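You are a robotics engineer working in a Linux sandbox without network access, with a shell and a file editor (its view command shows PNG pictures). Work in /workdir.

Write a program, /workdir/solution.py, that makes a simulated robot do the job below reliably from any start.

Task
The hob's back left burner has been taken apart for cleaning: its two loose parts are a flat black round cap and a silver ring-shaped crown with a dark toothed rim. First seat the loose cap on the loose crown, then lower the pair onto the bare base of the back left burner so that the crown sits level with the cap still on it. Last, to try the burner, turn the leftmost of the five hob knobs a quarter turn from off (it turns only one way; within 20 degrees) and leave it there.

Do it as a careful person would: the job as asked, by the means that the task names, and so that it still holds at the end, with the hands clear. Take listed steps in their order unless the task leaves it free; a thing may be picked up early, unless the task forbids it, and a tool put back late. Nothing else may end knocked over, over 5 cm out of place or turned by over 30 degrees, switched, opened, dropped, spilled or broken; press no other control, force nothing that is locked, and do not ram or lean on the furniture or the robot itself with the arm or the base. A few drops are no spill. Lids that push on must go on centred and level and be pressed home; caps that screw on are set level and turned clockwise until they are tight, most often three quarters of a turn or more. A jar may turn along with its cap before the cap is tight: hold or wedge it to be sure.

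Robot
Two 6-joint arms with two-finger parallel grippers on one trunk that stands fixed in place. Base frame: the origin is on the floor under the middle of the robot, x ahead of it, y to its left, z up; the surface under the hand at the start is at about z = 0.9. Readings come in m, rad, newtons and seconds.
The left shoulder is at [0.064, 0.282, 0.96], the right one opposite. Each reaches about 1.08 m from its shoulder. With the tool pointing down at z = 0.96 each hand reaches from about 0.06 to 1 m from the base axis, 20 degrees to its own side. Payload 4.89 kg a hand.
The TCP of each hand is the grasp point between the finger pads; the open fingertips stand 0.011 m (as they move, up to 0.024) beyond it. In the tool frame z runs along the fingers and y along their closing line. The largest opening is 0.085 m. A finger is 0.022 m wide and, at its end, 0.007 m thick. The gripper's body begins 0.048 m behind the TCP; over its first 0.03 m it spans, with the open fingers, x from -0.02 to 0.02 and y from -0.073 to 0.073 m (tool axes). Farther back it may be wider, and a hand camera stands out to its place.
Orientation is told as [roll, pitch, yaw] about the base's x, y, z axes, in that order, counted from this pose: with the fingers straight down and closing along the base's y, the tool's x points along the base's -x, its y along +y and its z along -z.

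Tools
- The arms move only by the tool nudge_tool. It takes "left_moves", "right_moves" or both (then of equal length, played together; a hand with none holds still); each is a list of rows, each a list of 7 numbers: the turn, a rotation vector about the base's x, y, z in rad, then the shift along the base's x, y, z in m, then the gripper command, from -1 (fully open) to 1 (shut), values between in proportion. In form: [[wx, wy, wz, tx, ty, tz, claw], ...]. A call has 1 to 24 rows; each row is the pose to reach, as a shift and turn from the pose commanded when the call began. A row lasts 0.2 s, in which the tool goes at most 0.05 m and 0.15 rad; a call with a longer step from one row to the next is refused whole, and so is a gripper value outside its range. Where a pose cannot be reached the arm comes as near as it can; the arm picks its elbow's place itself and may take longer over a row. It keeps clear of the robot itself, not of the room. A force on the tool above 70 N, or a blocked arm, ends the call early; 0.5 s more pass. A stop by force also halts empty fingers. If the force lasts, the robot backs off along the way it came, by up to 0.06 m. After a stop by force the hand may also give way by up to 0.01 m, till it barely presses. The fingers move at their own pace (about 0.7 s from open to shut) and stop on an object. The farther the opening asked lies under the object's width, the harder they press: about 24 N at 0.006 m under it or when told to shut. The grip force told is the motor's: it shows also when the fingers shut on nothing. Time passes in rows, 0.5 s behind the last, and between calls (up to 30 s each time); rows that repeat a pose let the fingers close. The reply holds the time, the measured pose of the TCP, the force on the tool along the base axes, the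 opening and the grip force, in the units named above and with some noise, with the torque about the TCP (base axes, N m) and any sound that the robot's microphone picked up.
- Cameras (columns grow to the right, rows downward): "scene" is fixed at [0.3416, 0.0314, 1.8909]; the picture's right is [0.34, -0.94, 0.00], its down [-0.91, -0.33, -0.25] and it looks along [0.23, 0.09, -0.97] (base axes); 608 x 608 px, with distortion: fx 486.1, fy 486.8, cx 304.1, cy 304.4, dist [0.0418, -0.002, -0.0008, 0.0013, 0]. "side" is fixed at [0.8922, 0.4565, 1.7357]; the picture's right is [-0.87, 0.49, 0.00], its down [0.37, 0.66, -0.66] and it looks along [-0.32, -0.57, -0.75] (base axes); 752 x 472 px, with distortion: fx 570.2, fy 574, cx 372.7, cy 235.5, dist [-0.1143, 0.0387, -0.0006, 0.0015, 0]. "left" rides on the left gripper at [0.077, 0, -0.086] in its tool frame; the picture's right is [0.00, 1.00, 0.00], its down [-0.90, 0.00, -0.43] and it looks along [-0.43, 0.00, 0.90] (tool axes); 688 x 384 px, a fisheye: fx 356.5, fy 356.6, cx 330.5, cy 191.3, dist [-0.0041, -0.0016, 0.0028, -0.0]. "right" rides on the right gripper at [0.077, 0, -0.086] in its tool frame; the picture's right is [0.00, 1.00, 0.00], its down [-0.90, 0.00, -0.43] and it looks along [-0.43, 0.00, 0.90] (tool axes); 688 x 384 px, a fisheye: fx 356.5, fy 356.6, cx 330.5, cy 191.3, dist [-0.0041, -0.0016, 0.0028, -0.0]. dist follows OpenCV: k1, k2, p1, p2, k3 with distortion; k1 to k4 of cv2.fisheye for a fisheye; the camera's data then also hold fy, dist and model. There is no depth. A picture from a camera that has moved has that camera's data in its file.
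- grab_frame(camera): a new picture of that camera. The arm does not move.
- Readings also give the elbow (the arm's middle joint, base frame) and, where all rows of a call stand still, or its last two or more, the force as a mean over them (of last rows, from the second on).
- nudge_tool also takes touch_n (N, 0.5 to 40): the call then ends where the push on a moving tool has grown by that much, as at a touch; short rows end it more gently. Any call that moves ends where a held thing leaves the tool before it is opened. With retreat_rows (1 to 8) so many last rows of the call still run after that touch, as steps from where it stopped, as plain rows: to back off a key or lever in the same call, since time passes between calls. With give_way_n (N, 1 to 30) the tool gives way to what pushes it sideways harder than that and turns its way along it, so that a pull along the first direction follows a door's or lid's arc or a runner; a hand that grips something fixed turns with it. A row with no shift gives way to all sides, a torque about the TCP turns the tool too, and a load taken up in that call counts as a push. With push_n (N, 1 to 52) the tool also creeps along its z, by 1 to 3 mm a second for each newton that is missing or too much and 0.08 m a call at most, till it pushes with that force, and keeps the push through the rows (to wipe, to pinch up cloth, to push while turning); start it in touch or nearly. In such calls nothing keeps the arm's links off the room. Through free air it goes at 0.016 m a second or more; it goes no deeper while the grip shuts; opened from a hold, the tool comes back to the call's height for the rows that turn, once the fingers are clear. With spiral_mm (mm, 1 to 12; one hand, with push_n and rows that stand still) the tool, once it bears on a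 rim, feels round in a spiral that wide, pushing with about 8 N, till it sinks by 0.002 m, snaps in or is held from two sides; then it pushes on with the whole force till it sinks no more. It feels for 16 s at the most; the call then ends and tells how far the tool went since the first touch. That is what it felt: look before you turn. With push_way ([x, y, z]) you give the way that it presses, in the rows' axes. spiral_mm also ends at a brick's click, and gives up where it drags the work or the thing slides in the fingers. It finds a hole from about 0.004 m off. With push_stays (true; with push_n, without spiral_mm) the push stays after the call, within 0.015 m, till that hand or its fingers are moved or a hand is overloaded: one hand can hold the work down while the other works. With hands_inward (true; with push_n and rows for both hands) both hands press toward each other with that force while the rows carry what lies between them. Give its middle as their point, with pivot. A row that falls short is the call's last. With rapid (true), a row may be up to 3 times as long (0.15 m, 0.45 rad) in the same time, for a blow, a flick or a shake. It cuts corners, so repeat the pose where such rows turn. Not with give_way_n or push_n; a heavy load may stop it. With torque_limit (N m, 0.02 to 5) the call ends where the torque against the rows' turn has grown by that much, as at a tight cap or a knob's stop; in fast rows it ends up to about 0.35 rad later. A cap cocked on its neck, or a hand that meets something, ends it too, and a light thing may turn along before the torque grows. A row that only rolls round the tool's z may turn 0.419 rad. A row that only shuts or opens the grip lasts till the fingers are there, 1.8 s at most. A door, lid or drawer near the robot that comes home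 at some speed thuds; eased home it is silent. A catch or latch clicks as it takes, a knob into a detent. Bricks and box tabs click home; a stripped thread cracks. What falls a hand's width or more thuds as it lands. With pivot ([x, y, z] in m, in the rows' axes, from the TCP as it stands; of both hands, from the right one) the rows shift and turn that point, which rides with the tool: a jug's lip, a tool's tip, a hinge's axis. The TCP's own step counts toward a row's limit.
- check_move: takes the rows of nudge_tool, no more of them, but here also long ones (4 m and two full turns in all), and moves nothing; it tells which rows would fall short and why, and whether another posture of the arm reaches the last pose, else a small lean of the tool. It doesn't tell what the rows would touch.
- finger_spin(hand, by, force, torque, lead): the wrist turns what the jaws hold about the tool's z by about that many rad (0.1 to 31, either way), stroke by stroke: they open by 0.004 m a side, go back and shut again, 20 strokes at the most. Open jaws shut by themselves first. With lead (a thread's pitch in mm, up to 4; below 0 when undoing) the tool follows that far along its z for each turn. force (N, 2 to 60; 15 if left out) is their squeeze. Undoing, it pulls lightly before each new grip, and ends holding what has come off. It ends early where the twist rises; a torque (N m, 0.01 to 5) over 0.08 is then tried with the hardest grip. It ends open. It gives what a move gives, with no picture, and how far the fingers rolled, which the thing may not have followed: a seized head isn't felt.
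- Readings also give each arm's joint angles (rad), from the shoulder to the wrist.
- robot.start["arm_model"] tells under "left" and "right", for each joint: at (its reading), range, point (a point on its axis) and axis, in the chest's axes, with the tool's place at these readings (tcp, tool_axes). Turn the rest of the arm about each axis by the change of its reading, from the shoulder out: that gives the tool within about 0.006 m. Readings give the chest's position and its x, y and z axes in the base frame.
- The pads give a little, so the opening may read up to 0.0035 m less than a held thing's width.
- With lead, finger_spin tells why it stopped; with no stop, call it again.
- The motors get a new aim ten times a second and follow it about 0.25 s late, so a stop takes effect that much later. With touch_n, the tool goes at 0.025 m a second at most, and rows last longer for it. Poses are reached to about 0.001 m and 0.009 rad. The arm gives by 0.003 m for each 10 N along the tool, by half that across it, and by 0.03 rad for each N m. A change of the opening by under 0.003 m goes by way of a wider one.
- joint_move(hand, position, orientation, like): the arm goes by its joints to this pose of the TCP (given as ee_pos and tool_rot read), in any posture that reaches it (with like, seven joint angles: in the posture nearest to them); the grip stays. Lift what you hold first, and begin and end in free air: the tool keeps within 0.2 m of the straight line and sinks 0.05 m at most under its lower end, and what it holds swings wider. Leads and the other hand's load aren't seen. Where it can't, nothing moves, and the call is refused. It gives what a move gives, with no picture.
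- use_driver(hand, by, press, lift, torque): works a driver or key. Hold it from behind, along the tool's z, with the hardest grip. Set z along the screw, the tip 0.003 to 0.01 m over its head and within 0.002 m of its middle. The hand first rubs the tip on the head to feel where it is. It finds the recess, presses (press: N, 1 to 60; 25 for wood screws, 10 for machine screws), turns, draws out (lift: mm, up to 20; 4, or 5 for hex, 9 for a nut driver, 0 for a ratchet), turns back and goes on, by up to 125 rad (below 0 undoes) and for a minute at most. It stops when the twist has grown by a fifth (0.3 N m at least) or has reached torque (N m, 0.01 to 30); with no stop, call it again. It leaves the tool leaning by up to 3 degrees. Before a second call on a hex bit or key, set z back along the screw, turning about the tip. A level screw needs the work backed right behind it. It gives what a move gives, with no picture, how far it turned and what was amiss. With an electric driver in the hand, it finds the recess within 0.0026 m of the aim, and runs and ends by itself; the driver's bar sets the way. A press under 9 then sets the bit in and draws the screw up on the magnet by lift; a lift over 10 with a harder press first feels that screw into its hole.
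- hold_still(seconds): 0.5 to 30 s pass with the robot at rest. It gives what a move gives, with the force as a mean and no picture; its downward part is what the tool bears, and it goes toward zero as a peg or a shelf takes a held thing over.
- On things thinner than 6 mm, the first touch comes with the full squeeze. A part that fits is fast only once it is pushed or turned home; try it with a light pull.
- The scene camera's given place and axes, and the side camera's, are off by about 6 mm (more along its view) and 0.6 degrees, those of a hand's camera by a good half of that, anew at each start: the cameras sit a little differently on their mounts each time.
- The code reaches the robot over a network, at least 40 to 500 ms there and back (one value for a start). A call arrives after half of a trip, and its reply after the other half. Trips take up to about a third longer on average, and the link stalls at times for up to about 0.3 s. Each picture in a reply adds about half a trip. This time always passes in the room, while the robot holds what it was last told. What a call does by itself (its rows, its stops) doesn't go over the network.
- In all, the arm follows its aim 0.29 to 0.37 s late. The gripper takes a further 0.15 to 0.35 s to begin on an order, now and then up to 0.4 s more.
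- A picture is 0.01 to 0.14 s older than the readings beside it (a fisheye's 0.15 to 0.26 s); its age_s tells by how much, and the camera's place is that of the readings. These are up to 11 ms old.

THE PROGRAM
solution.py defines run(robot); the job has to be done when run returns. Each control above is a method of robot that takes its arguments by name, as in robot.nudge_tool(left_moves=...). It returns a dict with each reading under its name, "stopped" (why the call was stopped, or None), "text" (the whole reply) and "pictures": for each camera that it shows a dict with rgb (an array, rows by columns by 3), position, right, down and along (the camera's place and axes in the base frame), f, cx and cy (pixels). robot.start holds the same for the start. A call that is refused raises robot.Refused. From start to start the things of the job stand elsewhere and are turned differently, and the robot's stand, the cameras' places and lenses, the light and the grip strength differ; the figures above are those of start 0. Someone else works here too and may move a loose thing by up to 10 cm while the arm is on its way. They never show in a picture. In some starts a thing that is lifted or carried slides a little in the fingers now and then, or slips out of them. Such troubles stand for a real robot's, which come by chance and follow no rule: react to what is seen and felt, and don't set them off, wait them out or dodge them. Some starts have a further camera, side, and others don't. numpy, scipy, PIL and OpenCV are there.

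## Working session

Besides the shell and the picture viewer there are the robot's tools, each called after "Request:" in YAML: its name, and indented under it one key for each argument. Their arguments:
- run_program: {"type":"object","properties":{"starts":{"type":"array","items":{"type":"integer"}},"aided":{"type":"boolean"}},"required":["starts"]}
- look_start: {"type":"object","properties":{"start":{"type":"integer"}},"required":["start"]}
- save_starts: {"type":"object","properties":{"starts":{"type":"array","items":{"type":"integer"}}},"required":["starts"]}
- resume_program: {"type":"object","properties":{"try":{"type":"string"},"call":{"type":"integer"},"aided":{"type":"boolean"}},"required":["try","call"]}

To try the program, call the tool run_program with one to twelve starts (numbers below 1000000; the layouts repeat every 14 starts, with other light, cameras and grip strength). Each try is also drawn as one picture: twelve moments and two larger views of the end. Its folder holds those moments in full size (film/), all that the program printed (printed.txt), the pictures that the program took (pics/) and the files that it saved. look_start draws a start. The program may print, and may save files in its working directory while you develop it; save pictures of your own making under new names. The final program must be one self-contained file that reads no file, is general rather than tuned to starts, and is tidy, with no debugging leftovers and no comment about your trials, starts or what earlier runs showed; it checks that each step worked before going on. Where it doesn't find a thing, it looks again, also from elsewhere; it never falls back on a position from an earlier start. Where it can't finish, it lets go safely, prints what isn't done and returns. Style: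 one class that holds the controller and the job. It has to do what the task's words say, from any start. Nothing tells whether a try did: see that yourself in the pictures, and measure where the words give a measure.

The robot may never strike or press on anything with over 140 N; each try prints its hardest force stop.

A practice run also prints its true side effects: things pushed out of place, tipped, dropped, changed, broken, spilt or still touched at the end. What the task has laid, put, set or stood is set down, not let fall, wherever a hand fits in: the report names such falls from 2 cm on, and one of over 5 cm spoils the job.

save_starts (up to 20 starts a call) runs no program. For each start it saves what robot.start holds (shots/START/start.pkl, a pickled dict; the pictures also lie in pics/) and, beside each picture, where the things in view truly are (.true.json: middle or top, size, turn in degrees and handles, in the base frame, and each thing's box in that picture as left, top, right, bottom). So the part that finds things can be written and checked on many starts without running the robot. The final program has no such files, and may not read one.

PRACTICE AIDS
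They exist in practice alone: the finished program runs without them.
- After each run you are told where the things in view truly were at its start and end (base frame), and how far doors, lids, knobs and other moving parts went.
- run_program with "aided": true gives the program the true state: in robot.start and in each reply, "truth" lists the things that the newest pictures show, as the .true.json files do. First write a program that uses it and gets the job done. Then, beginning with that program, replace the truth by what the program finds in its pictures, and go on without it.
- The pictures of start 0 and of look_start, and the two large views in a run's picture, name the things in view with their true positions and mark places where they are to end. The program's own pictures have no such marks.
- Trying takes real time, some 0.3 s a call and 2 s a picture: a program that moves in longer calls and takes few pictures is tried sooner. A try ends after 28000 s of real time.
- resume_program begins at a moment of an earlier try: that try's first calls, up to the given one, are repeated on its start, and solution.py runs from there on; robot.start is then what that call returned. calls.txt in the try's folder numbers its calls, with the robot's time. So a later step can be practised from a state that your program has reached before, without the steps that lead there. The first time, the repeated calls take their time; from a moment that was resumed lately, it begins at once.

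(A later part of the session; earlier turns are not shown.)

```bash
            for place in self.sightings("crown"):
                views = [self.look_at(place, 0.06, swing, lean) for swing, lean in
                         ((0.0, 0.0), (1.2, 0.0), (0.0, FULL_LEAN), (-1.5, 0.25))]
                views.append(self.look_at(place, 0.12))
                rough = rough_pose(views, self.lens, CROWN, level_pose(place, self.worktop), LEVEL, 0)
                crown, lens, share = fit_shape(views, self.lens, CROWN, rough, LEVEL, (14, 10, 5, 2.5), LENS_SPREAD)
                self.last_seen["crown"] = place
                if share > 0.75:
                    self.crown, self.lens, self.worktop = crown, lens, crown[2]
                    return
                break
        raise RuntimeError("the crown can't be found")

    def find_base(self):
        """The bare base: a bright boss on a dark disc, far behind the leftmost knob."""
        back, left = ahead(self.heading)[:2], ahead(self.heading + np.pi / 2)[:2]
        middle = self.knobs[0] + 0.35 * back + 0.07 * left
        for depth, side in ((0.16, 0.10), (0.22, 0.06), (0.12, 0.15)):
            view = self.look_at(self.knobs[0] + depth * back + side * left, 0.2, lean=0.2)
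            for _, *place in ring_peaks(view, self.lens, "base", self.worktop, middle, 0.14)[:1]:
                guess = level_pose(place, self.worktop + BASE_RISE)
                base, share = measure(self.close_views(place), self.lens, BASE, guess, SIDEWAYS)
                if share > 0.7:
                    self.base = base
                    return
        raise RuntimeError("the back left burner's base can't be found")

    def find_crown(self):
        """The bare crown's pose, or None."""
        for place in self.sightings("crown"):
            crown, share = measure(self.close_views(place), self.lens, CROWN, level_pose(place, self.worktop), FREE)
            if share > 0.6:
                self.last_seen["crown"] = crown
                return crown
        return None

    def find_cap(self):
        """(CAP, its pose) for a loose cap; (PAIR, the crown's pose) if it is seated on the crown."""
        for _ in range(2):
            for place in self.sightings("cap"):
                views = self.close_views(place)
                cap, cap_share = measure(views, self.lens, CAP, level_pose(place, self.worktop + 0.006), FREE)
                self.last_seen["cap"] = cap if apart(cap, place) < 0.03 else place
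                if cap[2] > self.worktop + CAP_RISE / 2 or cap_share < 0.6:
                    pair, share = measure(views, self.lens, PAIR, raised(cap, -CAP_RISE), FREE)
                    if share > 0.8 and pair[2] > self.worktop - 0.002:
                        return PAIR, pair
                if cap_share > 0.5:
                    return CAP, cap
        raise RuntimeError("the cap can't be found")

    # ------------------------------------------------------------ holding a part

    def in_hand(self, pose):
        """A part's underside and its normal, in the hand's axes."""
        hand = self.hand()
        return turn_of(hand).inv().apply([pose[:3] - hand[:3], tilt_of(pose).apply(UP)])

    def held_pose(self, key="grip"):
        hand = self.hand()
        offset, normal = turn_of(hand).apply(self.held[key])
        return pose_from(hand[:3] + offset, normal)

    def hand_for(self, pose):
        """The hand's pose that brings the held part to a pose."""
        offset, normal = self.held["grip"]
        turn = attitude(self.heading, self.held["lean"])
        turn = tilt_of(pose) * tilt_of(pose_from(offset, turn.apply(normal))).inv() * turn
        return hand_pose(pose[:3] - turn.apply(offset), turn, self.heading)

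    def grip_headings(self, part, shape):
        """Headings from which to grip a part, those first that keep the fingers clear of its neighbours."""
        on_worktop = self.depth(part) < -0.03
        obstacles = [(knob, 0.02) for knob in self.knobs] + [(self.front_burner(), 0.035)]
        if shape is CAP and self.crown is not None:
            obstacles.append((self.crown, 0.04))

        def merit(swing):
            across = 0.047 * ahead(self.heading + swing + np.pi / 2)
            fingers = (part[:3] + across, part[:3] - across)
            gaps = [apart(finger, place) - radius for finger in fingers for place, radius in obstacles]
            if on_worktop:
                gaps += [-0.045 - self.depth(finger) for finger in fingers]
            return min(*gaps, 0.02) - 0.003 * abs(swing)

        swings = np.pi / 10 * (np.arange(-5, 5) if on_worktop else np.arange(-2, 2))
        return [self.heading + swing for swing in sorted(swings, key=merit, reverse=True)]

    def pick_up(self, part, shape, lean):
        """Grip the cap or the pair by its rim and lift it a little; False if it wasn't there."""
        clearance, back, least, most = (0.002, 0.0, 0.072, 0.0785) if shape is CAP else (0.003, 0.004, 0.0772, 0.082)
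        tips = finger_reach(least) * np.cos(lean) + FINGER_HALF_WIDTH * np.sin(lean)
        for heading in self.grip_headings(part, shape)[:3]:
            turn = tilt_of(part) * attitude(heading, lean)
            grip, above = (hand_pose(part[:3] + tilt_of(part).apply((clearance + tips + rise) * UP - back * ahead(heading)),
                                     turn, heading) for rise in (0.0, 0.035))
            if not self.travel(above):
                continue
            if not self.move(grip, step=0.005, touch_n=TOUCH_N):
                self.move(above)
                return False
            self.set_fingers(0.066)
            opening = self.reading["left_opening"]
            view = self.look()
            gripped, share = measure([view], self.lens, shape, part, SIDEWAYS)
            seen, seen_share = measure([view], self.lens, shape, gripped, FREE)
            in_place = seen_share > 0.6 and apart(gripped, part) < 0.004
            if in_place and least < opening < most:
                self.held = {"shape": shape, "lean": lean, "opening": opening,
                             "grip": self.in_hand(gripped), "seen": self.in_hand(seen)}
                self.move(raised(self.aim, self.carry_height(part) - part[2]), step=0.01)
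                return self.still_holding()
            self.set_fingers(OPEN)
            self.move(above, step=0.01)
            if not in_place:
                break
        return False

    def carry_height(self, *places):
        return max(self.worktop + CARRY_HEIGHT, *(place[2] + 0.016 for place in places))

    def still_holding(self):
        """Whether the fingers still have the part; if they haven't, they open and rise."""
        if self.reading["left_opening"] > self.held["opening"] - 0.004:
            return True
        self.release()
        return False

    def release(self):
        part = self.held_pose()
        self.last_seen["cap"] = part
        if self.held["shape"] is PAIR:
            self.last_seen["crown"], self.crown = part, None
        self.held = None
        self.set_fingers(OPEN)
        self.move(raised(self.aim, 0.04), step=0.01)

    def check_grip(self):
        """Look how the part lies in the fingers now; False if it isn't to be seen there."""
        seen, share = measure([self.look()], self.lens, self.held["shape"], self.held_pose("seen"), FREE)
        if share < 0.6:
            return False
        seen = self.in_hand(seen)
        self.held["grip"] = self.held["grip"] + seen - self.held["seen"]
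        self.held["seen"] = seen
        return True

    def carry(self, place, height):
        """Carry the held part low and level to a place, by the clear lane left of the front burner."""
        here, back = self.held_pose(), self.depth(self.base)
        lane = [(-0.05, 0.09), (back - 0.15, 0.09), (back - 0.085, 0.0)]
        low, high = sorted((self.depth(here), self.depth(place)))
        stops = [self.on_hob(depth, left) for depth, left in lane if low < depth < high - 0.01]
        if self.depth(place) < self.depth(here):
            stops.reverse()
        for stop in stops + [place]:
            arrived = self.move(self.hand_for(level_pose(stop, height)), step=0.02, turn_step=0.08)
            if not self.still_holding():
                return False
            if not arrived:
                self.put_down()
                return False
        return True

    def put_down(self):
        """Lower the held part till it touches what is under it, and let go."""
        self.move(raised(self.aim, self.worktop - 0.004 - self.held_pose()[2]), step=0.002, touch_n=TOUCH_N)
        self.release()

    def lower_into(self, seat):
        """Lower the held part onto a seat; True if it sank in, else the hand goes back up."""
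        start = self.aim
        self.move(self.hand_for(raised(seat, 0.013)), step=0.005, turn_step=0.03, touch_n=TOUCH_N)
        touched = not self.move(self.hand_for(raised(seat, -0.004)), step=0.001, touch_n=TOUCH_N)
        if touched and abs(self.held_pose()[2] - seat[2]) < 0.0018:
            return True
        self.move(raised(self.aim, start[2] - self.aim[2]), step=0.01)
        return False

    def trial_shifts(self):
        """Where to aim, from the measured seat, at each try."""
        forward, left = (np.r_[0.0015 * ahead(self.heading + turn), 0, 0] for turn in (0, np.pi / 2))
        return [0 * left, 0 * left, forward, -forward, left, -left]

    # ------------------------------------------------------------ the job

    def assemble_burner(self):
        """Look how the parts lie and do the next step, until the pair sits on the base."""
        for _ in range(14):
            shape, part = self.find_cap()
            self.to_do = self.to_do_with(shape)
            if shape is PAIR and rests_on(part, self.base):
                self.to_do = self.to_do[1:]
                return
            if shape is PAIR:
                self.seat_pair(part)
            elif self.crown is not None:
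                self.seat_cap(part)
            else:
                self.crown = self.find_crown()
                if self.crown is None and self.pick_up(part, CAP, self.least_lean(part)):
                    self.put_cap_aside()
        raise RuntimeError("the parts don't come to rest in their seats")

    def to_do_with(self, shape):
        return ["seat the cap on the crown", "seat the pair on the base", "turn the knob"][shape is PAIR:]

    def seat_cap(self, cap):
        if self.free_spot is None:
            self.free_spot = cap
        if not self.pick_up(cap, CAP, max(self.least_lean(cap), self.least_lean(self.crown))):
            return
        height = self.carry_height(cap, cap_seat(self.crown))
        for shift in self.trial_shifts():
            way = self.held_pose()[:2] - self.crown[:2]
            beside = self.crown[:2] + 0.09 * way / np.linalg.norm(way)
            if not self.carry(beside, height):
                return
            if not self.check_grip():
                break
            if not self.carry(self.crown[:3] + 0.02 * ahead(self.heading), height):
                return
            view = dict(self.look(), cap=self.held_pose())
            crown, share = measure([view], self.lens, CROWN_RIM, self.crown, SIDEWAYS)
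            if share < 0.7:
                self.crown = None
                break
            self.crown = self.last_seen["crown"] = crown
            if not self.carry(crown, height):
                return
            if self.lower_into(cap_seat(crown) + shift):
                return self.release()
            if not self.still_holding():
                return
        self.put_cap_aside()

    def put_cap_aside(self):
        if self.carry(self.free_spot, self.carry_height(self.held_pose() - 0.016)):
            self.put_down()

    def seat_pair(self, pair):
        if not self.pick_up(pair, PAIR, FULL_LEAN):
            return
        height = self.carry_height(pair, self.base)
        if not self.carry(self.base, height):
            return
        for shift in self.trial_shifts():
            if not self.check_grip():
                break
            if not self.carry(self.base, height):
                return
            if self.lower_into(self.base + shift):
                return self.release()
            if not self.still_holding():
                return
        self.put_down()

    def read_knob(self, swing):
        """The leftmost knob's pose and the heading of its pointer."""
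        for forward in (0.05, 0.035, 0.065):
            view = self.look_at(self.knobs[0], 0.075, swing, forward=forward)
            knob, share = measure([view], self.lens, KNOB, level_pose(self.knobs[0], self.worktop), SIDEWAYS)
            pointer = pointer_heading(view, self.lens, knob)
            if share > 0.55 and pointer is not None:
                return knob, pointer
        raise RuntimeError("the leftmost knob can't be made out")

    def turn_knob(self):
        """Turn the knob anticlockwise, or clockwise if it won't go that way, and check its pointer."""
        knob, off = self.read_knob(-np.pi)
        pointer, way = off, 1
        for _ in range(4):
            rest = way * np.pi / 2 - wrapped(pointer - off)
            middle = self.heading - np.pi / 2 - rest / 2
            heading = middle + wrapped(2 * (pointer - middle)) / 2
            grip = np.r_[knob[:2], self.worktop + 0.0445, 0.0, 0.0, heading]
            self.travel(raised(grip, 0.04))
            self.set_fingers(0.03)
            resisted = False
            if self.move(grip, step=0.005, touch_n=TOUCH_N):
                self.set_fingers(0.0)
                resisted = not self.move(np.r_[self.aim[:5], heading + rest], turn_step=0.06, hold=2, torque_limit=0.4)
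                self.set_fingers(0.03)
            self.move(raised(self.aim, 0.04), step=0.01)
            knob, pointer = self.read_knob(-np.pi / 2)
            turned = wrapped(pointer - off)
            if abs(abs(turned) - np.pi / 2) < 0.17:
                return
            if resisted and abs(turned) < 0.2:
                way = -way
        raise RuntimeError("the knob doesn't come to a quarter turn")


def run(robot):
    BurnerJob(robot).run()
E
cat > dev_tail.py <<'E'


# ================================================================ DEV ONLY
import pickle as _pk, time as _tm, traceback as _tb
np.set_printoptions(precision=4, suppress=True, linewidth=200)
_LOG = open("log.txt", "w", buffering=1)
_VIEWS = []
_TRUTH = {}
def _log(*a): print(*a, file=_LOG)
def _name(shape): return [n for n in ("CAP", "CROWN_RIM", "CROWN", "PAIR", "BASE", "KNOB") if globals()[n] is shape][0]
def _tr():
    out = []
    for n, h in (("medium burner cap", 0.004), ("medium burner crown", 0.0082)):
        t = _TRUTH.get(n)
        if t: out.append(f"{n[14:]} {t['centre'][0]:.3f} {t['centre'][1]:.3f} {t['centre'][2]-h:.4f} tilt {t['tilt']} yaw {t['yaw']}")
    return " | ".join(out)
def _fp(p): return f"{p[0]:.4f} {p[1]:.4f} {p[2]:.4f} t({np.degrees(p[3]):.1f} {np.degrees(p[4]):.1f})"
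_measure = measure
def measure(views, lens, shape, guess, spread):
    t0 = _tm.process_time(); pose, share = _measure(views, lens, shape, guess, spread)
    _log(f"   MEAS {_name(shape)} v{[v['n'] for v in views]} guess {_fp(guess)} -> {_fp(pose)} share {share:.2f} ({_tm.process_time()-t0:.1f}s)  {_tr()}")
    return pose, share
_fit = fit_shape
def fit_shape(views, lens, shape, guess, spread, spans, lens_spread=()):
    r = _fit(views, lens, shape, guess, spread, spans, lens_spread)
    if len(lens_spread): _log(f"   CALIB v{[v['n'] for v in views]} {_fp(r[0])} lens {r[1]} share {r[2]:.2f}  {_tr()}")
    return r
_peaks = ring_peaks
def ring_peaks(view, lens, kind, *a):
    r = _peaks(view, lens, kind, *a)
    _log(f"   PEAKS {kind} v{view['n']}", " ".join(f"{s:.2f}({x:.3f},{y:.3f})" for s, x, y in r[:6]))
    return r
_ph = pointer_heading
def pointer_heading(*a):
    r = _ph(*a); _log("   POINTER", None if r is None else round(np.degrees(r), 1), _TRUTH.get("back left burner knob", {}).get("now")); return r
class _Spy:
    def __init__(s, robot): s.r = robot; s.n = 0; s.start = robot.start; s.Refused = robot.Refused
    def __getattr__(s, k):
        f = getattr(s.r, k)
        def call(**kw):
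            o = f(**kw); s.n += 1
            if k == "grab_frame": _TRUTH.clear()
            for t in o.get("truth") or []: _TRUTH[t["name"]] = t
            if "heard" in o.get("text", ""): _log("   HEARD", [l for l in o["text"].split("\n") if "heard" in l])
            return o
        return call
class Dev(BurnerJob):
    def move(self, goal, *a, **k):
        r = super().move(goal, *a, **k); R = self.reading
        _log(f"  #{self.robot.n} t{R['time']} goal {goal} err {np.round((self.hand()-goal)[:3]*1e3,1)} op {R['left_opening']} gf {R['left_gripper_force']} F {R['left_wrist_force']}", "" if r else f"STOP {R['stopped']}")
        return r
    def look(self):
        v = super().look(); v["n"] = self.robot.n
        _VIEWS.append({**{k: x for k, x in v.items() if k not in ("gray", "rgb")}, "truth": dict(_TRUTH), "lens": self.lens, "worktop": self.worktop})
        cv2.imwrite(f"v{v['n']:03d}.png", v["rgb"][:, :, ::-1])
        _pk.dump(_VIEWS, open("views.pkl", "wb"))
        return v
def _wrap(n):
    f = getattr(BurnerJob, n)
    def g(self, *a):
        _log(f"> {n} #{self.robot.n}"); r = f(self, *a)
        _log(f"< {n}", r if not isinstance(r, tuple) else (_name(r[0]) if isinstance(r[0], list) else r[0], r[1]), *( [self.held['grip'].ravel()] if self.held and n in ("pick_up", "check_grip") else []), *([_fp(self.held_pose())] if self.held and n == "lower_into" else []))
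        return r
    setattr(Dev, n, g)
for _n in ("find_knobs calibrate find_base find_crown find_cap pick_up check_grip put_down release lower_into seat_cap seat_pair put_cap_aside turn_knob read_knob least_lean withdraw").split():
    if hasattr(BurnerJob, _n): _wrap(_n)
#EXTRA
def run(robot):
    try: Dev(_Spy(robot)).run()
    except Exception: print(_tb.format_exc()); _log(_tb.format_exc())
E
cat > mk.sh <<'E'
#!/bin/bash
# mk.sh [extra.py] : development build
python3 - "$1" <<'P'
import sys
t=open('/workdir/dev_tail.py').read()
if sys.argv[1]: t=t.replace('#EXTRA',open(sys.argv[1]).read())
open('/workdir/solution.py','w').write(open('/workdir/main.py').read()+t)
P
python3 -m py_compile /workdir/solution.py && echo built
E
chmod +x mk.sh; ./mk.sh; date
```

```text
built
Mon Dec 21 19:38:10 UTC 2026
```

Request:
run_program:
  starts: [0]
  aided: true

```text
start 0: the program ran to its end; ended at 166 s after 109 calls; force stops 0; side effects: none; picture: runs/008_start0/film.png
truly, at the start (base frame, m): medium burner cap middle [0.469, -0.058, 0.904], turned 27.0 degrees; back left burner crown top [0.45, 0.1, 0.916], turned -90.0 degrees; medium burner crown middle [0.45, 0.1, 0.908], turned -90.0 degrees; back left burner knob middle [0.569, -0.053, 0.916], turned to 0.0 degrees (shut 0.0, open 150.0); striped tea towel middle [0.666, 0.28, 0.911]; middle burner knob middle [0.569, -0.185, 0.916], turned to 0.0 degrees (shut 0.0, open 150.0); front left burner knob middle [0.569, -0.119, 0.916], turned to 0.0 degrees (shut 0.0, open 150.0); front right burner knob middle [0.569, -0.251, 0.916], turned to 0.0 degrees (shut 0.0, open 150.0); back right burner knob middle [0.569, -0.317, 0.916], turned to 0.0 degrees (shut 0.0, open 150.0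); kitchen timer dial middle [0.865, 0.305, 0.948], turned to 0.0 degrees (shut 0.0, open 355.0); kitchen timer middle [0.865, 0.305, 0.917], turned -75.0 degrees; small burner cap middle [0.698, 0.018, 0.935], turned -90.0 degrees; bamboo chopping board middle [0.675, 0.585, 0.916], turned -88.0 degrees; small burner crown middle [0.698, 0.019, 0.926], turned -90.0 degrees; egg cup middle [0.87, 0.395, 0.931], turned -90.0 degrees; pepper grinder head middle [0.944, 0.183, 1.014], turned to 0.0 degrees (shut 0.0, open 360.0)
truly, at the end (base frame, m): medium burner cap middle [0.905, 0.026, 0.935], turned 24.0 degrees; back left burner crown top [0.904, 0.026, 0.934], turned -90.0 degrees; medium burner crown middle [0.904, 0.026, 0.926], turned -90.0 degrees; back left burner knob middle [0.569, -0.053, 0.916], turned to 91.8 degrees (shut 0.0, open 150.0); striped tea towel middle [0.666, 0.28, 0.911]; small burner cap middle [0.698, 0.018, 0.935], turned -90.0 degrees; small burner crown middle [0.698, 0.019, 0.926], turned -90.0 degrees; front left burner knob middle [0.569, -0.119, 0.916], turned to 0.0 degrees (shut 0.0, open 150.0)
truly, parts that move: back left burner knob turns from 0 (shut) to 150 (open) degrees: 0 at the start, 0 to 91.8 on the way, 91.8 at the end; middle burner knob turns from 0 (shut) to 150 (open) degrees: 0 at the start, 0 to 0 on the way, 0 at the end; front left burner knob turns from 0 (shut) to 150 (open) degrees: 0 at the start, 0 to 0 on the way, 0 at the end; front right burner knob turns from 0 (shut) to 150 (open) degrees: 0 at the start, 0 to 0 on the way, 0 at the end; back right burner knob turns from 0 (shut) to 150 (open) degrees: 0 at the start, 0 to 0 on the way, 0 at the end; kitchen timer dial turns from 0 (shut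) to 355 (open) degrees: 0 at the start, 0 to 0 on the way, 0 at the end; pepper grinder head turns from 0 (shut) to 360 (open) degrees: 0 at the start, 0 to 0 on the way, 0 at the end; salt grinder head turns from 0 (shut) to 360 (open) degrees: -0 at the start, -0 to -0 on the way, -0 at the end
Done: the burner is together and its knob is turned a quarter turn.
```

```bash
cd /workdir; grep -v '^  #' runs/008_start0/log.txt | cut -c1-260; grep STOP runs/008_start0/log.txt | cut -c1-260
```

```text
> find_knobs #1
   PEAKS knob v3 1.00(0.448,0.098) 1.00(0.566,-0.056) 0.95(0.772,-0.216) 0.94(0.566,-0.252) 0.94(0.568,-0.320) 0.93(0.566,-0.122)
< find_knobs None
> calibrate #3
> least_lean #3
< least_lean 0.0
   PEAKS crown v6 1.00(0.450,0.100) 0.45(0.642,-0.128)
   CALIB v[8, 10, 12, 14, 16] 0.4493 0.0996 0.9002 t(0.0 -0.0) lens [-0.0007 -0.0042  0.0048  0.0116 -0.0085  0.0111 -0.0636] share 0.99  cap 0.469 -0.058 0.9000 tilt 0 yaw 27.0 | crown 0.450 0.100 0.8998 tilt 0 yaw -90.0
< calibrate None
> find_base #16
   PEAKS base v18 1.00(0.904,0.028) 0.67(0.838,-0.112) 0.44(0.794,-0.124) 0.31(0.872,0.062) 0.31(0.934,0.060)
> least_lean #18
< least_lean 0.5
   MEAS BASE v[23, 25, 27] guess 0.9036 0.0281 0.9172 t(0.0 0.0) -> 0.9030 0.0259 0.9172 t(-0.0 0.0) share 0.99 (0.2s)  cap 0.469 -0.058 0.9000 tilt 0 yaw 27.0 | crown 0.450 0.100 0.8998 tilt 0 yaw -90.0
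< find_base None
> find_cap #27
> least_lean #27
< least_lean 0.0
   PEAKS cap v32 0.90(0.470,-0.058) 0.54(0.452,0.102)
> least_lean #32
< least_lean 0.0
   MEAS CAP v[35, 37, 39] guess 0.4700 -0.0580 0.9062 t(0.0 0.0) -> 0.4688 -0.0585 0.8999 t(-0.2 -0.2) share 0.86 (1.1s)  cap 0.469 -0.058 0.9000 tilt 0 yaw 27.0 | crown 0.450 0.100 0.8998 tilt 0 yaw -90.0
< find_cap ('CAP', array([ 0.4688, -0.0585,  0.8999, -0.0036, -0.0041]))
> seat_cap #39
> least_lean #39
< least_lean 0.0
> least_lean #40
< least_lean 0.0
> pick_up #41
   MEAS CAP v[45] guess 0.4688 -0.0585 0.8999 t(-0.2 -0.2) -> 0.4683 -0.0598 0.8999 t(-0.2 -0.2) share 0.90 (0.1s)  cap 0.469 -0.059 0.9000 tilt 0 yaw 27.0 | crown 0.450 0.100 0.8998 tilt 0 yaw -90.0
   MEAS CAP v[45] guess 0.4683 -0.0598 0.8999 t(-0.2 -0.2) -> 0.4688 -0.0600 0.8991 t(-0.1 -0.6) share 0.89 (0.1s)  cap 0.469 -0.059 0.9000 tilt 0 yaw 27.0 | crown 0.450 0.100 0.8998 tilt 0 yaw -90.0
< pick_up True [-0.0009 -0.0005 -0.0181  0.005   0.0006  1.    ]
> check_grip #47
   MEAS CAP v[48] guess 0.4621 0.0100 0.9314 t(0.0 -0.5) -> 0.4622 0.0096 0.9311 t(0.6 -0.8) share 0.88 (0.1s)  cap 0.462 0.010 0.9320 tilt 0 yaw 27.0 | crown 0.450 0.100 0.8998 tilt 0 yaw -90.0
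< check_grip True [-0.0008 -0.001  -0.0183 -0.0005 -0.0086  0.9999]
   MEAS CROWN_RIM v[50] guess 0.4493 0.0996 0.9002 t(0.0 -0.0) -> 0.4495 0.0990 0.9002 t(0.0 -0.0) share 1.00 (0.0s)  cap 0.471 0.101 0.9320 tilt 1 yaw 24.0 | crown 0.450 0.100 0.8998 tilt 0 yaw -90.0
> lower_into #51
< lower_into True 0.4508 0.0989 0.9134 t(0.2 -0.0)
> release #53
< release None
< seat_cap None
> find_cap #55
> least_lean #55
< least_lean 0.0
   PEAKS cap v58 0.48(0.451,0.099)
> least_lean #58
< least_lean 0.0
   MEAS CAP v[61, 63, 65] guess 0.4508 0.0989 0.9062 t(0.0 0.0) -> 0.4484 0.0994 0.9132 t(-0.5 -3.0) share 0.58 (2.6s)  cap 0.451 0.100 0.9130 tilt 0 yaw 24.0 | crown 0.450 0.100 0.8998 tilt 0 yaw -90.0
   MEAS PAIR v[61, 63, 65] guess 0.4484 0.0994 0.8999 t(-0.5 -3.0) -> 0.4500 0.0991 0.9001 t(-0.5 -0.8) share 0.91 (0.1s)  cap 0.451 0.100 0.9130 tilt 0 yaw 24.0 | crown 0.450 0.100 0.8998 tilt 0 yaw -90.0
< find_cap ('PAIR', array([ 0.45  ,  0.0991,  0.9001, -0.0094, -0.0142]))
> seat_pair #65
> pick_up #65
   MEAS PAIR v[69] guess 0.4500 0.0991 0.9001 t(-0.5 -0.8) -> 0.4502 0.0981 0.9001 t(-0.5 -0.8) share 1.00 (0.1s)  cap 0.451 0.099 0.9130 tilt 0 yaw 24.0 | crown 0.450 0.099 0.8998 tilt 0 yaw -90.0
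   MEAS PAIR v[69] guess 0.4502 0.0981 0.9001 t(-0.5 -0.8) -> 0.4499 0.0982 0.9002 t(-0.3 -0.7) share 1.00 (0.1s)  cap 0.451 0.099 0.9130 tilt 0 yaw 24.0 | crown 0.450 0.099 0.8998 tilt 0 yaw -90.0
< pick_up True [-0.007  -0.0007 -0.0199  0.4803 -0.0044  0.8771]
> check_grip #74
   MEAS PAIR v[75] guess 0.9041 0.0259 0.9299 t(0.4 -0.0) -> 0.9037 0.0258 0.9301 t(0.3 0.1) share 1.00 (0.1s)  cap 0.906 0.026 0.9430 tilt 1 yaw 23.0 | crown 0.904 0.026 0.9298 tilt 1 yaw -91.0
< check_grip True [-0.0072 -0.0008 -0.0196  0.4819 -0.0039  0.8762]
> lower_into #76
< lower_into True 0.9030 0.0251 0.9178 t(-0.3 -0.0)
> release #78
< release None
< seat_pair None
> find_cap #80
> least_lean #80
< least_lean 0.5
   PEAKS cap v84 0.46(0.957,0.021)
> least_lean #84
< least_lean 0.5
   MEAS CAP v[88, 90, 92] guess 0.9570 0.0211 0.9062 t(0.0 0.0) -> 0.9040 0.0244 0.9304 t(-0.4 -1.1) share 0.62 (2.1s)  cap 0.905 0.026 0.9310 tilt 0 yaw 24.0 | crown 0.904 0.026 0.9178 tilt 0 yaw -90.0
   MEAS PAIR v[88, 90, 92] guess 0.9040 0.0244 0.9171 t(-0.4 -1.1) -> 0.9036 0.0246 0.9175 t(-0.5 -0.8) share 0.91 (0.1s)  cap 0.905 0.026 0.9310 tilt 0 yaw 24.0 | crown 0.904 0.026 0.9178 tilt 0 yaw -90.0
< find_cap ('PAIR', array([ 0.9036,  0.0246,  0.9175, -0.0095, -0.0135]))
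> turn_knob #92
> read_knob #92
   MEAS KNOB v[97] guess 0.5660 -0.0560 0.9002 t(0.0 0.0) -> 0.5683 -0.0528 0.9002 t(-0.0 -0.0) share 0.74 (1.1s)  cap 0.905 0.026 0.9310 tilt 0 yaw 24.0 | crown 0.904 0.026 0.9178 tilt 0 yaw -90.0
   POINTER 1.6 0.0
< read_knob (array([ 0.5683, -0.0528,  0.9002, -0.    , -0.    ]), np.float64(0.028068431397621527))
   HEARD ['heard: click']
> read_knob #105
   MEAS KNOB v[107] guess 0.5660 -0.0560 0.9002 t(0.0 0.0) -> 0.5675 -0.0533 0.9002 t(0.0 -0.0) share 0.88 (0.1s)  cap 0.905 0.026 0.9310 tilt 0 yaw 24.0 | crown 0.904 0.026 0.9178 tilt 0 yaw -90.0
   POINTER 92.3 91.8
< read_knob (array([ 0.5675, -0.0533,  0.9002,  0.    , -0.    ]), np.float64(1.6117080187765223))
< turn_knob None
> withdraw #107
< withdraw None
  #53 t75.0 goal [ 0.4503  0.1001  0.9278 -0.0086  0.0005  0.0061] err [ 1.3 -0.2  3.9] op 0.0752 gf 19.5 F [-0.3, 0.5, 0.2] STOP stopped in row 18 (left hand): the force on the tool changed by as much as was asked; the commanded pose now lies on the row's lin
  #78 t113.5 goal [ 0.9     0.0268  0.9338 -0.0044 -0.5029  0.0082] err [-0.1 -0.7  4.6] op 0.0787 gf 23.8 F [-0.1, -0.2, 0.9] STOP stopped in row 18 (left hand): the force on the tool changed by as much as was asked; the commanded pose now lies on the row's l
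```

View /workdir/runs/008_start0/film.png

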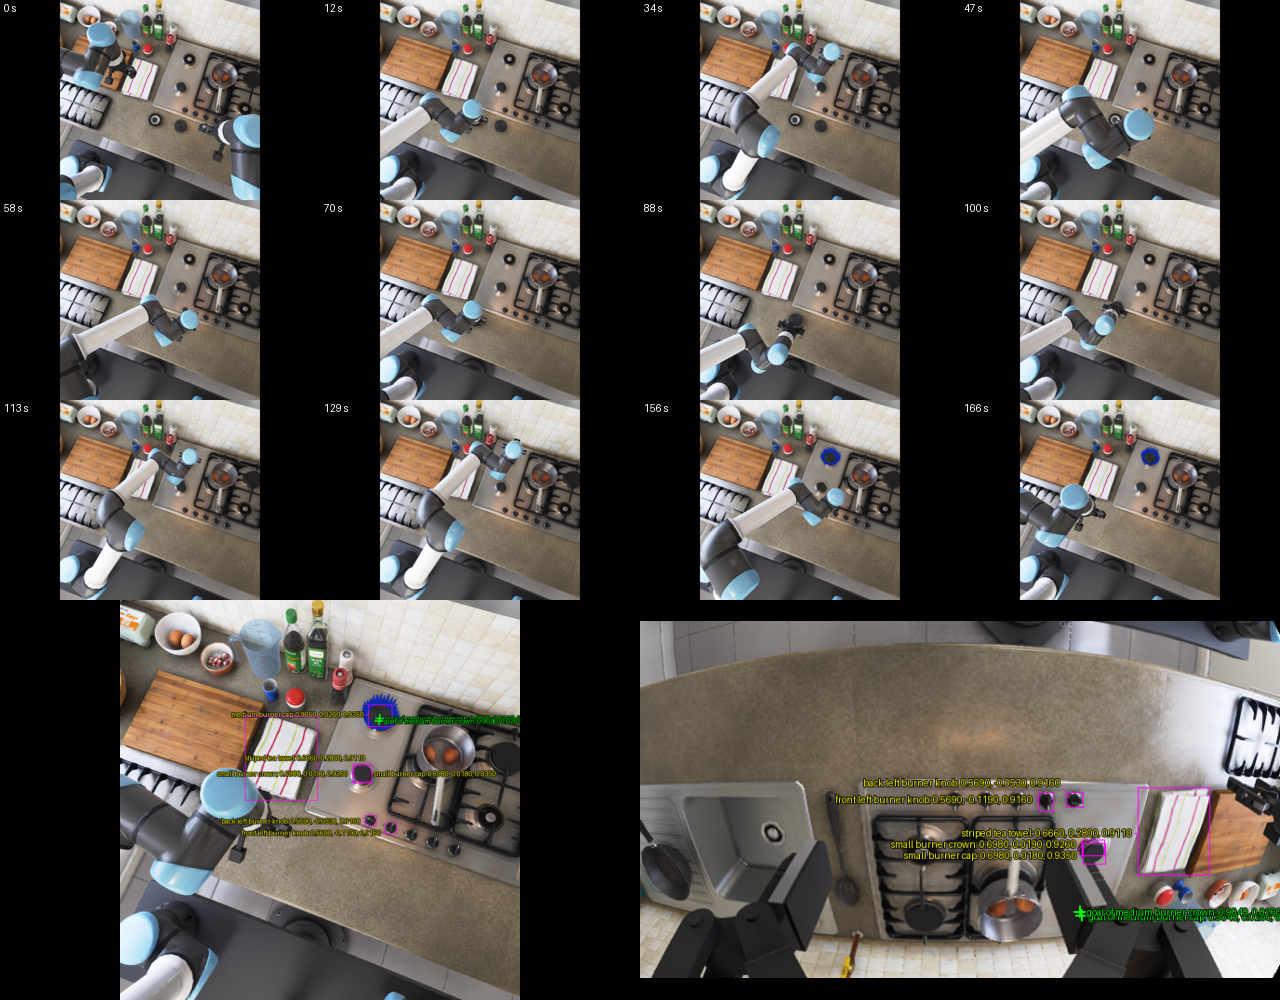

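```bash
cd /workdir; grep '^  #' runs/008_start0/log.txt | sed 's/  */ /g' | cut -c1-130
```

```text
 #2 t6.5 goal [ 0.54 -0.1 1.18 0. -0. 0. ] err [-0.2 -0.1 -1.1] op 0.0852 gf 0.0 F [-1.0, -0.7, 0.4] 
 #5 t9.2 goal [ 0.4 0. 1.2 0. -0. 0.0061] err [1.1 0.1 0.8] op 0.0852 gf 0.0 F [-0.1, -0.2, 0.5] 
 #7 t12.1 goal [ 0.45 0.1 0.98 0. -0. 0.0061] err [ 1.5 0.3 -1.8] op 0.0852 gf 0.1 F [0.8, 0.4, 0.1] 
 #9 t15.7 goal [ 0.45 0.1 0.98 0. -0. 1.2061] err [ 0. -0.3 0.3] op 0.0852 gf 0.1 F [-1.1, -0.1, -0.5] 
 #11 t19.4 goal [ 0.4212 0.0998 0.9727 0. -0.5 0.0061] err [-0.2 1.1 0.9] op 0.0852 gf 0.0 F [0.6, -0.2, 0.1] 
 #13 t23.4 goal [ 0.4489 0.1148 0.9781 0. -0.25 -1.4939] err [-0.3 -0.2 -0.4] op 0.0852 gf 0.1 F [1.0, 0.8, -0.1] 
 #15 t27.4 goal [ 0.45 0.1 1.04 0. -0. 0.0061] err [-0.3 0.2 1. ] op 0.0852 gf 0.1 F [0.5, -0.4, 0.1] 
 #17 t31.9 goal [ 0.6857 0.0447 1.1162 0. -0.2 0.0061] err [ 0.9 -1.9 1.2] op 0.0852 gf 0.0 F [0.8, -0.3, 0.6] 
 #21 t34.1 goal [ 0.88 0.028 1.0102 0. -0.5 0.0061] err [ 0.3 -0.6 0.7] op 0.0852 gf 0.0 F [0.4, 0.1, 0.0] 
 #22 t35.6 goal [ 0.88 0.028 0.9816 0. -0.5 0.0061] err [ 0.6 -1.5 1.5] op 0.0852 gf 0.1 F [0.0, 0.7, -0.1] 
 #24 t37.8 goal [ 0.8862 0.0353 0.9728 0. -0.5 -0.3939] err [ 0.5 -0.5 1. ] op 0.0852 gf 0.1 F [-0.8, 0.4, 0.9] 
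 #26 t40.1 goal [ 0.8697 0.0279 0.9697 0. -0.6 0.0061] err [ 1. -0.4 0.6] op 0.0852 gf 0.0 F [-0.1, 0.8, 0.1] 
 #29 t41.6 goal [ 0.8697 0.0279 1.0102 0. -0.6 0.0061] err [-0.2 -0.8 -1.4] op 0.0852 gf 0.0 F [0.6, 0.5, 0.0] 
 #30 t43.7 goal [ 0.6154 0.0442 1.0102 0. -0.2 0.0061] err [-0.9 -0.1 -1.1] op 0.0852 gf 0.1 F [0.3, -0.7, 0.7] 
 #31 t46.6 goal [ 0.4 0. 1.2002 0. -0. 0.0061] err [-0.3 -1.4 0.8] op 0.0852 gf 0.1 F [0.3, -0.8, 0.7] 
 #34 t49.6 goal [ 0.48 -0.0579 0.9902 0. -0. 0.0061] err [ 1.7 1. -2.2] op 0.0852 gf 0.0 F [-0.4, 0.4, 0.0] 
 #36 t52.2 goal [ 0.4527 -0.0508 0.9728 0. -0.5 -0.3939] err [-1.4 -0.7 1.9] op 0.0852 gf 0.0 F [0.0, 0.3, 0.3] 
 #38 t54.4 goal [ 0.4361 -0.0582 0.9697 0. -0.6 0.0061] err [-2.6 -0.8 2.2] op 0.0852 gf 0.1 F [0.8, -0.2, -0.1] 
 #42 t57.7 goal [ 0.4686 -0.0583 0.9528 -0.0036 -0.004 0.0061] err [0.5 1. 0.5] op 0.0852 gf 0.1 F [0.0, -0.6, -0.3] 
 #43 t60.2 goal [ 0.4687 -0.0584 0.9178 -0.0036 -0.004 0.0061] err [ 0.2 -0.9 -0. ] op 0.0852 gf 0.1 F [-0.7, 0.4, 0.2] 
 #44 t62.3 goal [ 0.4687 -0.0584 0.9178 -0.0036 -0.004 0.0061] err [ 0.3 -0.9 0.2] op 0.0758 gf 20.7 F [0.2, 0.4, 0.2] 
 #46 t64.4 goal [ 0.4687 -0.0584 0.951 -0.0036 -0.004 0.0061] err [ 1.2 -1. -0. ] op 0.0758 gf 20.1 F [0.8, 0.5, -1.0] 
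 #47 t66.1 goal [ 0.4612 0.0107 0.9512 0.0006 -0.005 0.0061] err [ 1.1 -0. -0.9] op 0.0758 gf 20.5 F [0.2, 0.2, -1.4] 
 #49 t68.2 goal [ 0.4701 0.1008 0.9515 -0.0086 0.0005 0.0061] err [ 1.1 0.1 -1.5] op 0.0752 gf 19.3 F [-0.4, 0.0, -0.3] 
 #51 t69.5 goal [ 0.4503 0.1001 0.9515 -0.0086 0.0005 0.0061] err [ 2. 0.5 -1.1] op 0.0752 gf 19.9 F [-0.1, -0.2, -1.5] 
 #52 t70.8 goal [ 0.4503 0.1001 0.9448 -0.0086 0.0005 0.0061] err [ 1.5 -0.2 0.2] op 0.0752 gf 19.3 F [0.2, 0.0, -1.2] 
 #53 t75.0 goal [ 0.4503 0.1001 0.9278 -0.0086 0.0005 0.0061] err [ 1.3 -0.2 3.9] op 0.0752 gf 19.5 F [-0.3, 0.5, 0.2] STOP stoppe
 #54 t76.9 goal [ 0.4503 0.1001 0.9317 -0.0086 0.0005 0.0061] err [ 1.3 -0.2 -0. ] op 0.0853 gf 0.1 F [-0.5, 0.6, 0.7] 
 #55 t78.8 goal [ 0.4503 0.1001 0.9717 -0.0086 0.0005 0.0061] err [ 0.7 -0.2 -0.4] op 0.0853 gf 0.1 F [-0.5, -0.2, 0.5] 
 #57 t80.6 goal [ 0.4508 0.0989 1.0402 0. -0. 0.0061] err [-0.1 -0.3 -0.7] op 0.0853 gf 0.0 F [0.2, 1.2, -0.2] 
 #60 t82.5 goal [ 0.4608 0.0989 0.9902 0. -0. 0.0061] err [ 1.8 -0.6 0.6] op 0.0853 gf 0.0 F [-0.6, 1.1, -0.4] 
 #62 t85.2 goal [ 0.4335 0.1061 0.9728 0. -0.5 -0.3939] err [ 0.9 -1.4 -0. ] op 0.0853 gf 0.1 F [-0.2, 0.5, 0.2] 
 #64 t87.5 goal [ 0.4169 0.0986 0.9697 0. -0.6 0.0061] err [ 1.8 -0.8 0.3] op 0.0853 gf 0.0 F [-0.8, -0.3, 0.9] 
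 #66 t91.4 goal [ 0.4453 0.0996 0.9557 -0.011 -0.5141 0.0114] err [ 1.3 -0.9 -1. ] op 0.0853 gf 0.0 F [-0.5, 0.3, -0.5] 
 #67 t93.9 goal [ 0.4457 0.0993 0.9207 -0.011 -0.5141 0.0114] err [ 0.8 -0.3 -0. ] op 0.0853 gf 0.0 F [0.7, 0.2, -0.4] 
 #68 t95.9 goal [ 0.4457 0.0993 0.9207 -0.011 -0.5141 0.0114] err [ 0.7 -0.2 0.2] op 0.0787 gf 23.7 F [-0.6, 1.5, 0.9] 
 #70 t97.8 goal [ 0.4457 0.0993 0.9537 -0.011 -0.5141 0.0114] err [ 0.8 -0.3 -0.6] op 0.0787 gf 24.2 F [0.1, 0.0, -1.6] 
 #71 t99.5 goal [ 0.5115 0.1143 0.954 -0.005 -0.501 0.0085] err [ 2.1 -0.8 -1.2] op 0.0787 gf 24.2 F [-0.2, -0.1, -1.2] 
 #72 t102.8 goal [ 0.749 0.1158 0.954 -0.005 -0.501 0.0085] err [-1.7 1.4 3.4] op 0.0787 gf 24.2 F [-0.2, -0.5, -1.4] 
 #73 t104.9 goal [ 0.8146 0.0262 0.954 -0.005 -0.501 0.0085] err [-0.4 -1.1 -2.1] op 0.0787 gf 23.5 F [0.2, -0.5, -0.8] 
 #74 t106.8 goal [ 0.8996 0.0267 0.954 -0.005 -0.501 0.0085] err [ 1.2 -0.2 -3.3] op 0.0787 gf 23.5 F [-1.1, 0.5, -1.5] 
 #76 t108.1 goal [ 0.9 0.0268 0.9538 -0.0044 -0.5029 0.0082] err [ 0.3 -0.7 0. ] op 0.0787 gf 23.3 F [-0.8, 0.3, -1.6] 
 #77 t109.2 goal [ 0.9 0.0268 0.9508 -0.0044 -0.5029 0.0082] err [ 0.3 -0.8 0.4] op 0.0787 gf 23.3 F [-0.1, -0.4, -1.8] 
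 #78 t113.5 goal [ 0.9 0.0268 0.9338 -0.0044 -0.5029 0.0082] err [-0.1 -0.7 4.6] op 0.0787 gf 23.8 F [-0.1, -0.2, 0.9] STOP stoppe
 #79 t115.4 goal [ 0.9 0.0268 0.9384 -0.0044 -0.5029 0.0082] err [-0.1 -0.7 -0. ] op 0.0851 gf 0.1 F [0.6, -0.1, 0.3] 
 #80 t117.3 goal [ 0.9 0.0268 0.9784 -0.0044 -0.5029 0.0082] err [-0.4 -0.5 0.5] op 0.0851 gf 0.0 F [0.2, 0.2, 0.1] 
 #83 t119.1 goal [ 0.8455 0.0248 1.0255 0. -0.5 0.0061] err [-1.8 0.2 0.9] op 0.0851 gf 0.0 F [0.0, -0.9, 0.5] 
 #87 t121.2 goal [ 0.9334 0.021 0.9816 0. -0.5 0.0061] err [-1.5 -2.1 0.4] op 0.0851 gf 0.1 F [0.3, 0.5, -0.3] 
 #89 t123.5 goal [ 0.9397 0.0283 0.9728 0. -0.5 -0.3939] err [ 0.8 0.4 -0.9] op 0.0851 gf 0.1 F [0.5, -0.6, 0.8] 
 #91 t125.7 goal [ 0.9231 0.0209 0.9697 0. -0.6 0.0061] err [ 1.3 2.4 -0.3] op 0.0851 gf 0.0 F [-0.8, 0.0, 0.0] 
 #93 t129.2 goal [ 0.9244 0.0233 1.0102 -0.002 -0.597 0.003 ] err [-0.7 -1.2 0.3] op 0.0851 gf 0.1 F [-0.1, 0.0, 0.1] 
 #94 t131.5 goal [ 0.6154 0.0442 1.0102 0. -0.2 0.0061] err [ 0.4 -0.1 -0.5] op 0.0851 gf 0.0 F [-0.3, -0.1, -0.7] 
 #96 t138.9 goal [ 0.516 -0.0563 0.9952 0. -0. -3.1355] err [ 0.3 -1.1 0.1] op 0.0851 gf 0.0 F [0.4, 0.4, 0.8] 
 #98 t141.5 goal [ 0.5683 -0.0528 0.9847 0. 0. -3.1135] err [-0.3 -1.1 -0.4] op 0.0851 gf 0.0 F [-0.4, -0.5, 0.1] 
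 #99 t143.8 goal [ 0.5683 -0.0528 0.9847 0. 0. -3.1135] err [-0.5 -1.2 -0.4] op 0.0304 gf 0.1 F [0.6, 0.7, -0.3] 
 #100 t146.5 goal [ 0.5683 -0.0528 0.9447 0. 0. -3.1135] err [-0.4 -0.6 0. ] op 0.0304 gf 0.0 F [0.1, 0.1, -0.8] 
 #101 t148.4 goal [ 0.5683 -0.0528 0.9447 0. 0. -3.1135] err [-0.5 -0.2 0. ] op 0.0094 gf 24.0 F [0.4, 1.6, -0.3] 
 #103 t155.6 goal [ 0.5683 -0.0528 0.9447 0. 0. -1.5427] err [ 0.7 -1.4 0.1] op 0.0094 gf 23.8 F [2.2, -2.7, -0.5] 
 #104 t157.5 goal [ 0.5683 -0.0528 0.9447 0. 0. -1.5427] err [ 0.4 -0.4 0. ] op 0.0303 gf 0.2 F [0.1, 0.9, 0.0] 
 #105 t159.4 goal [ 0.5683 -0.0528 0.9847 0. 0. -1.5427] err [ 0.5 -1. 0.3] op 0.0303 gf 0.0 F [0.1, 0.2, 0.2] 
 #106 t161.1 goal [ 0.5663 -0.106 0.9952 0. -0. -1.5647] err [ 2.1 -0.3 -0.1] op 0.0303 gf 0.1 F [-0.2, -1.1, -0.5] 
 #108 t162.4 goal [ 0.5663 -0.106 1.0202 0. 0. -1.5647] err [ 1.1 -0.6 -0.6] op 0.0303 gf 0.1 F [0.7, 0.3, 1.2] 
 #109 t166.1 goal [0.42 0.2 1.1502 0. 0. 0. ] err [-0.4 -0.3 1.1] op 0.0856 gf 0.0 F [-0.4, -0.1, 0.4] 
```

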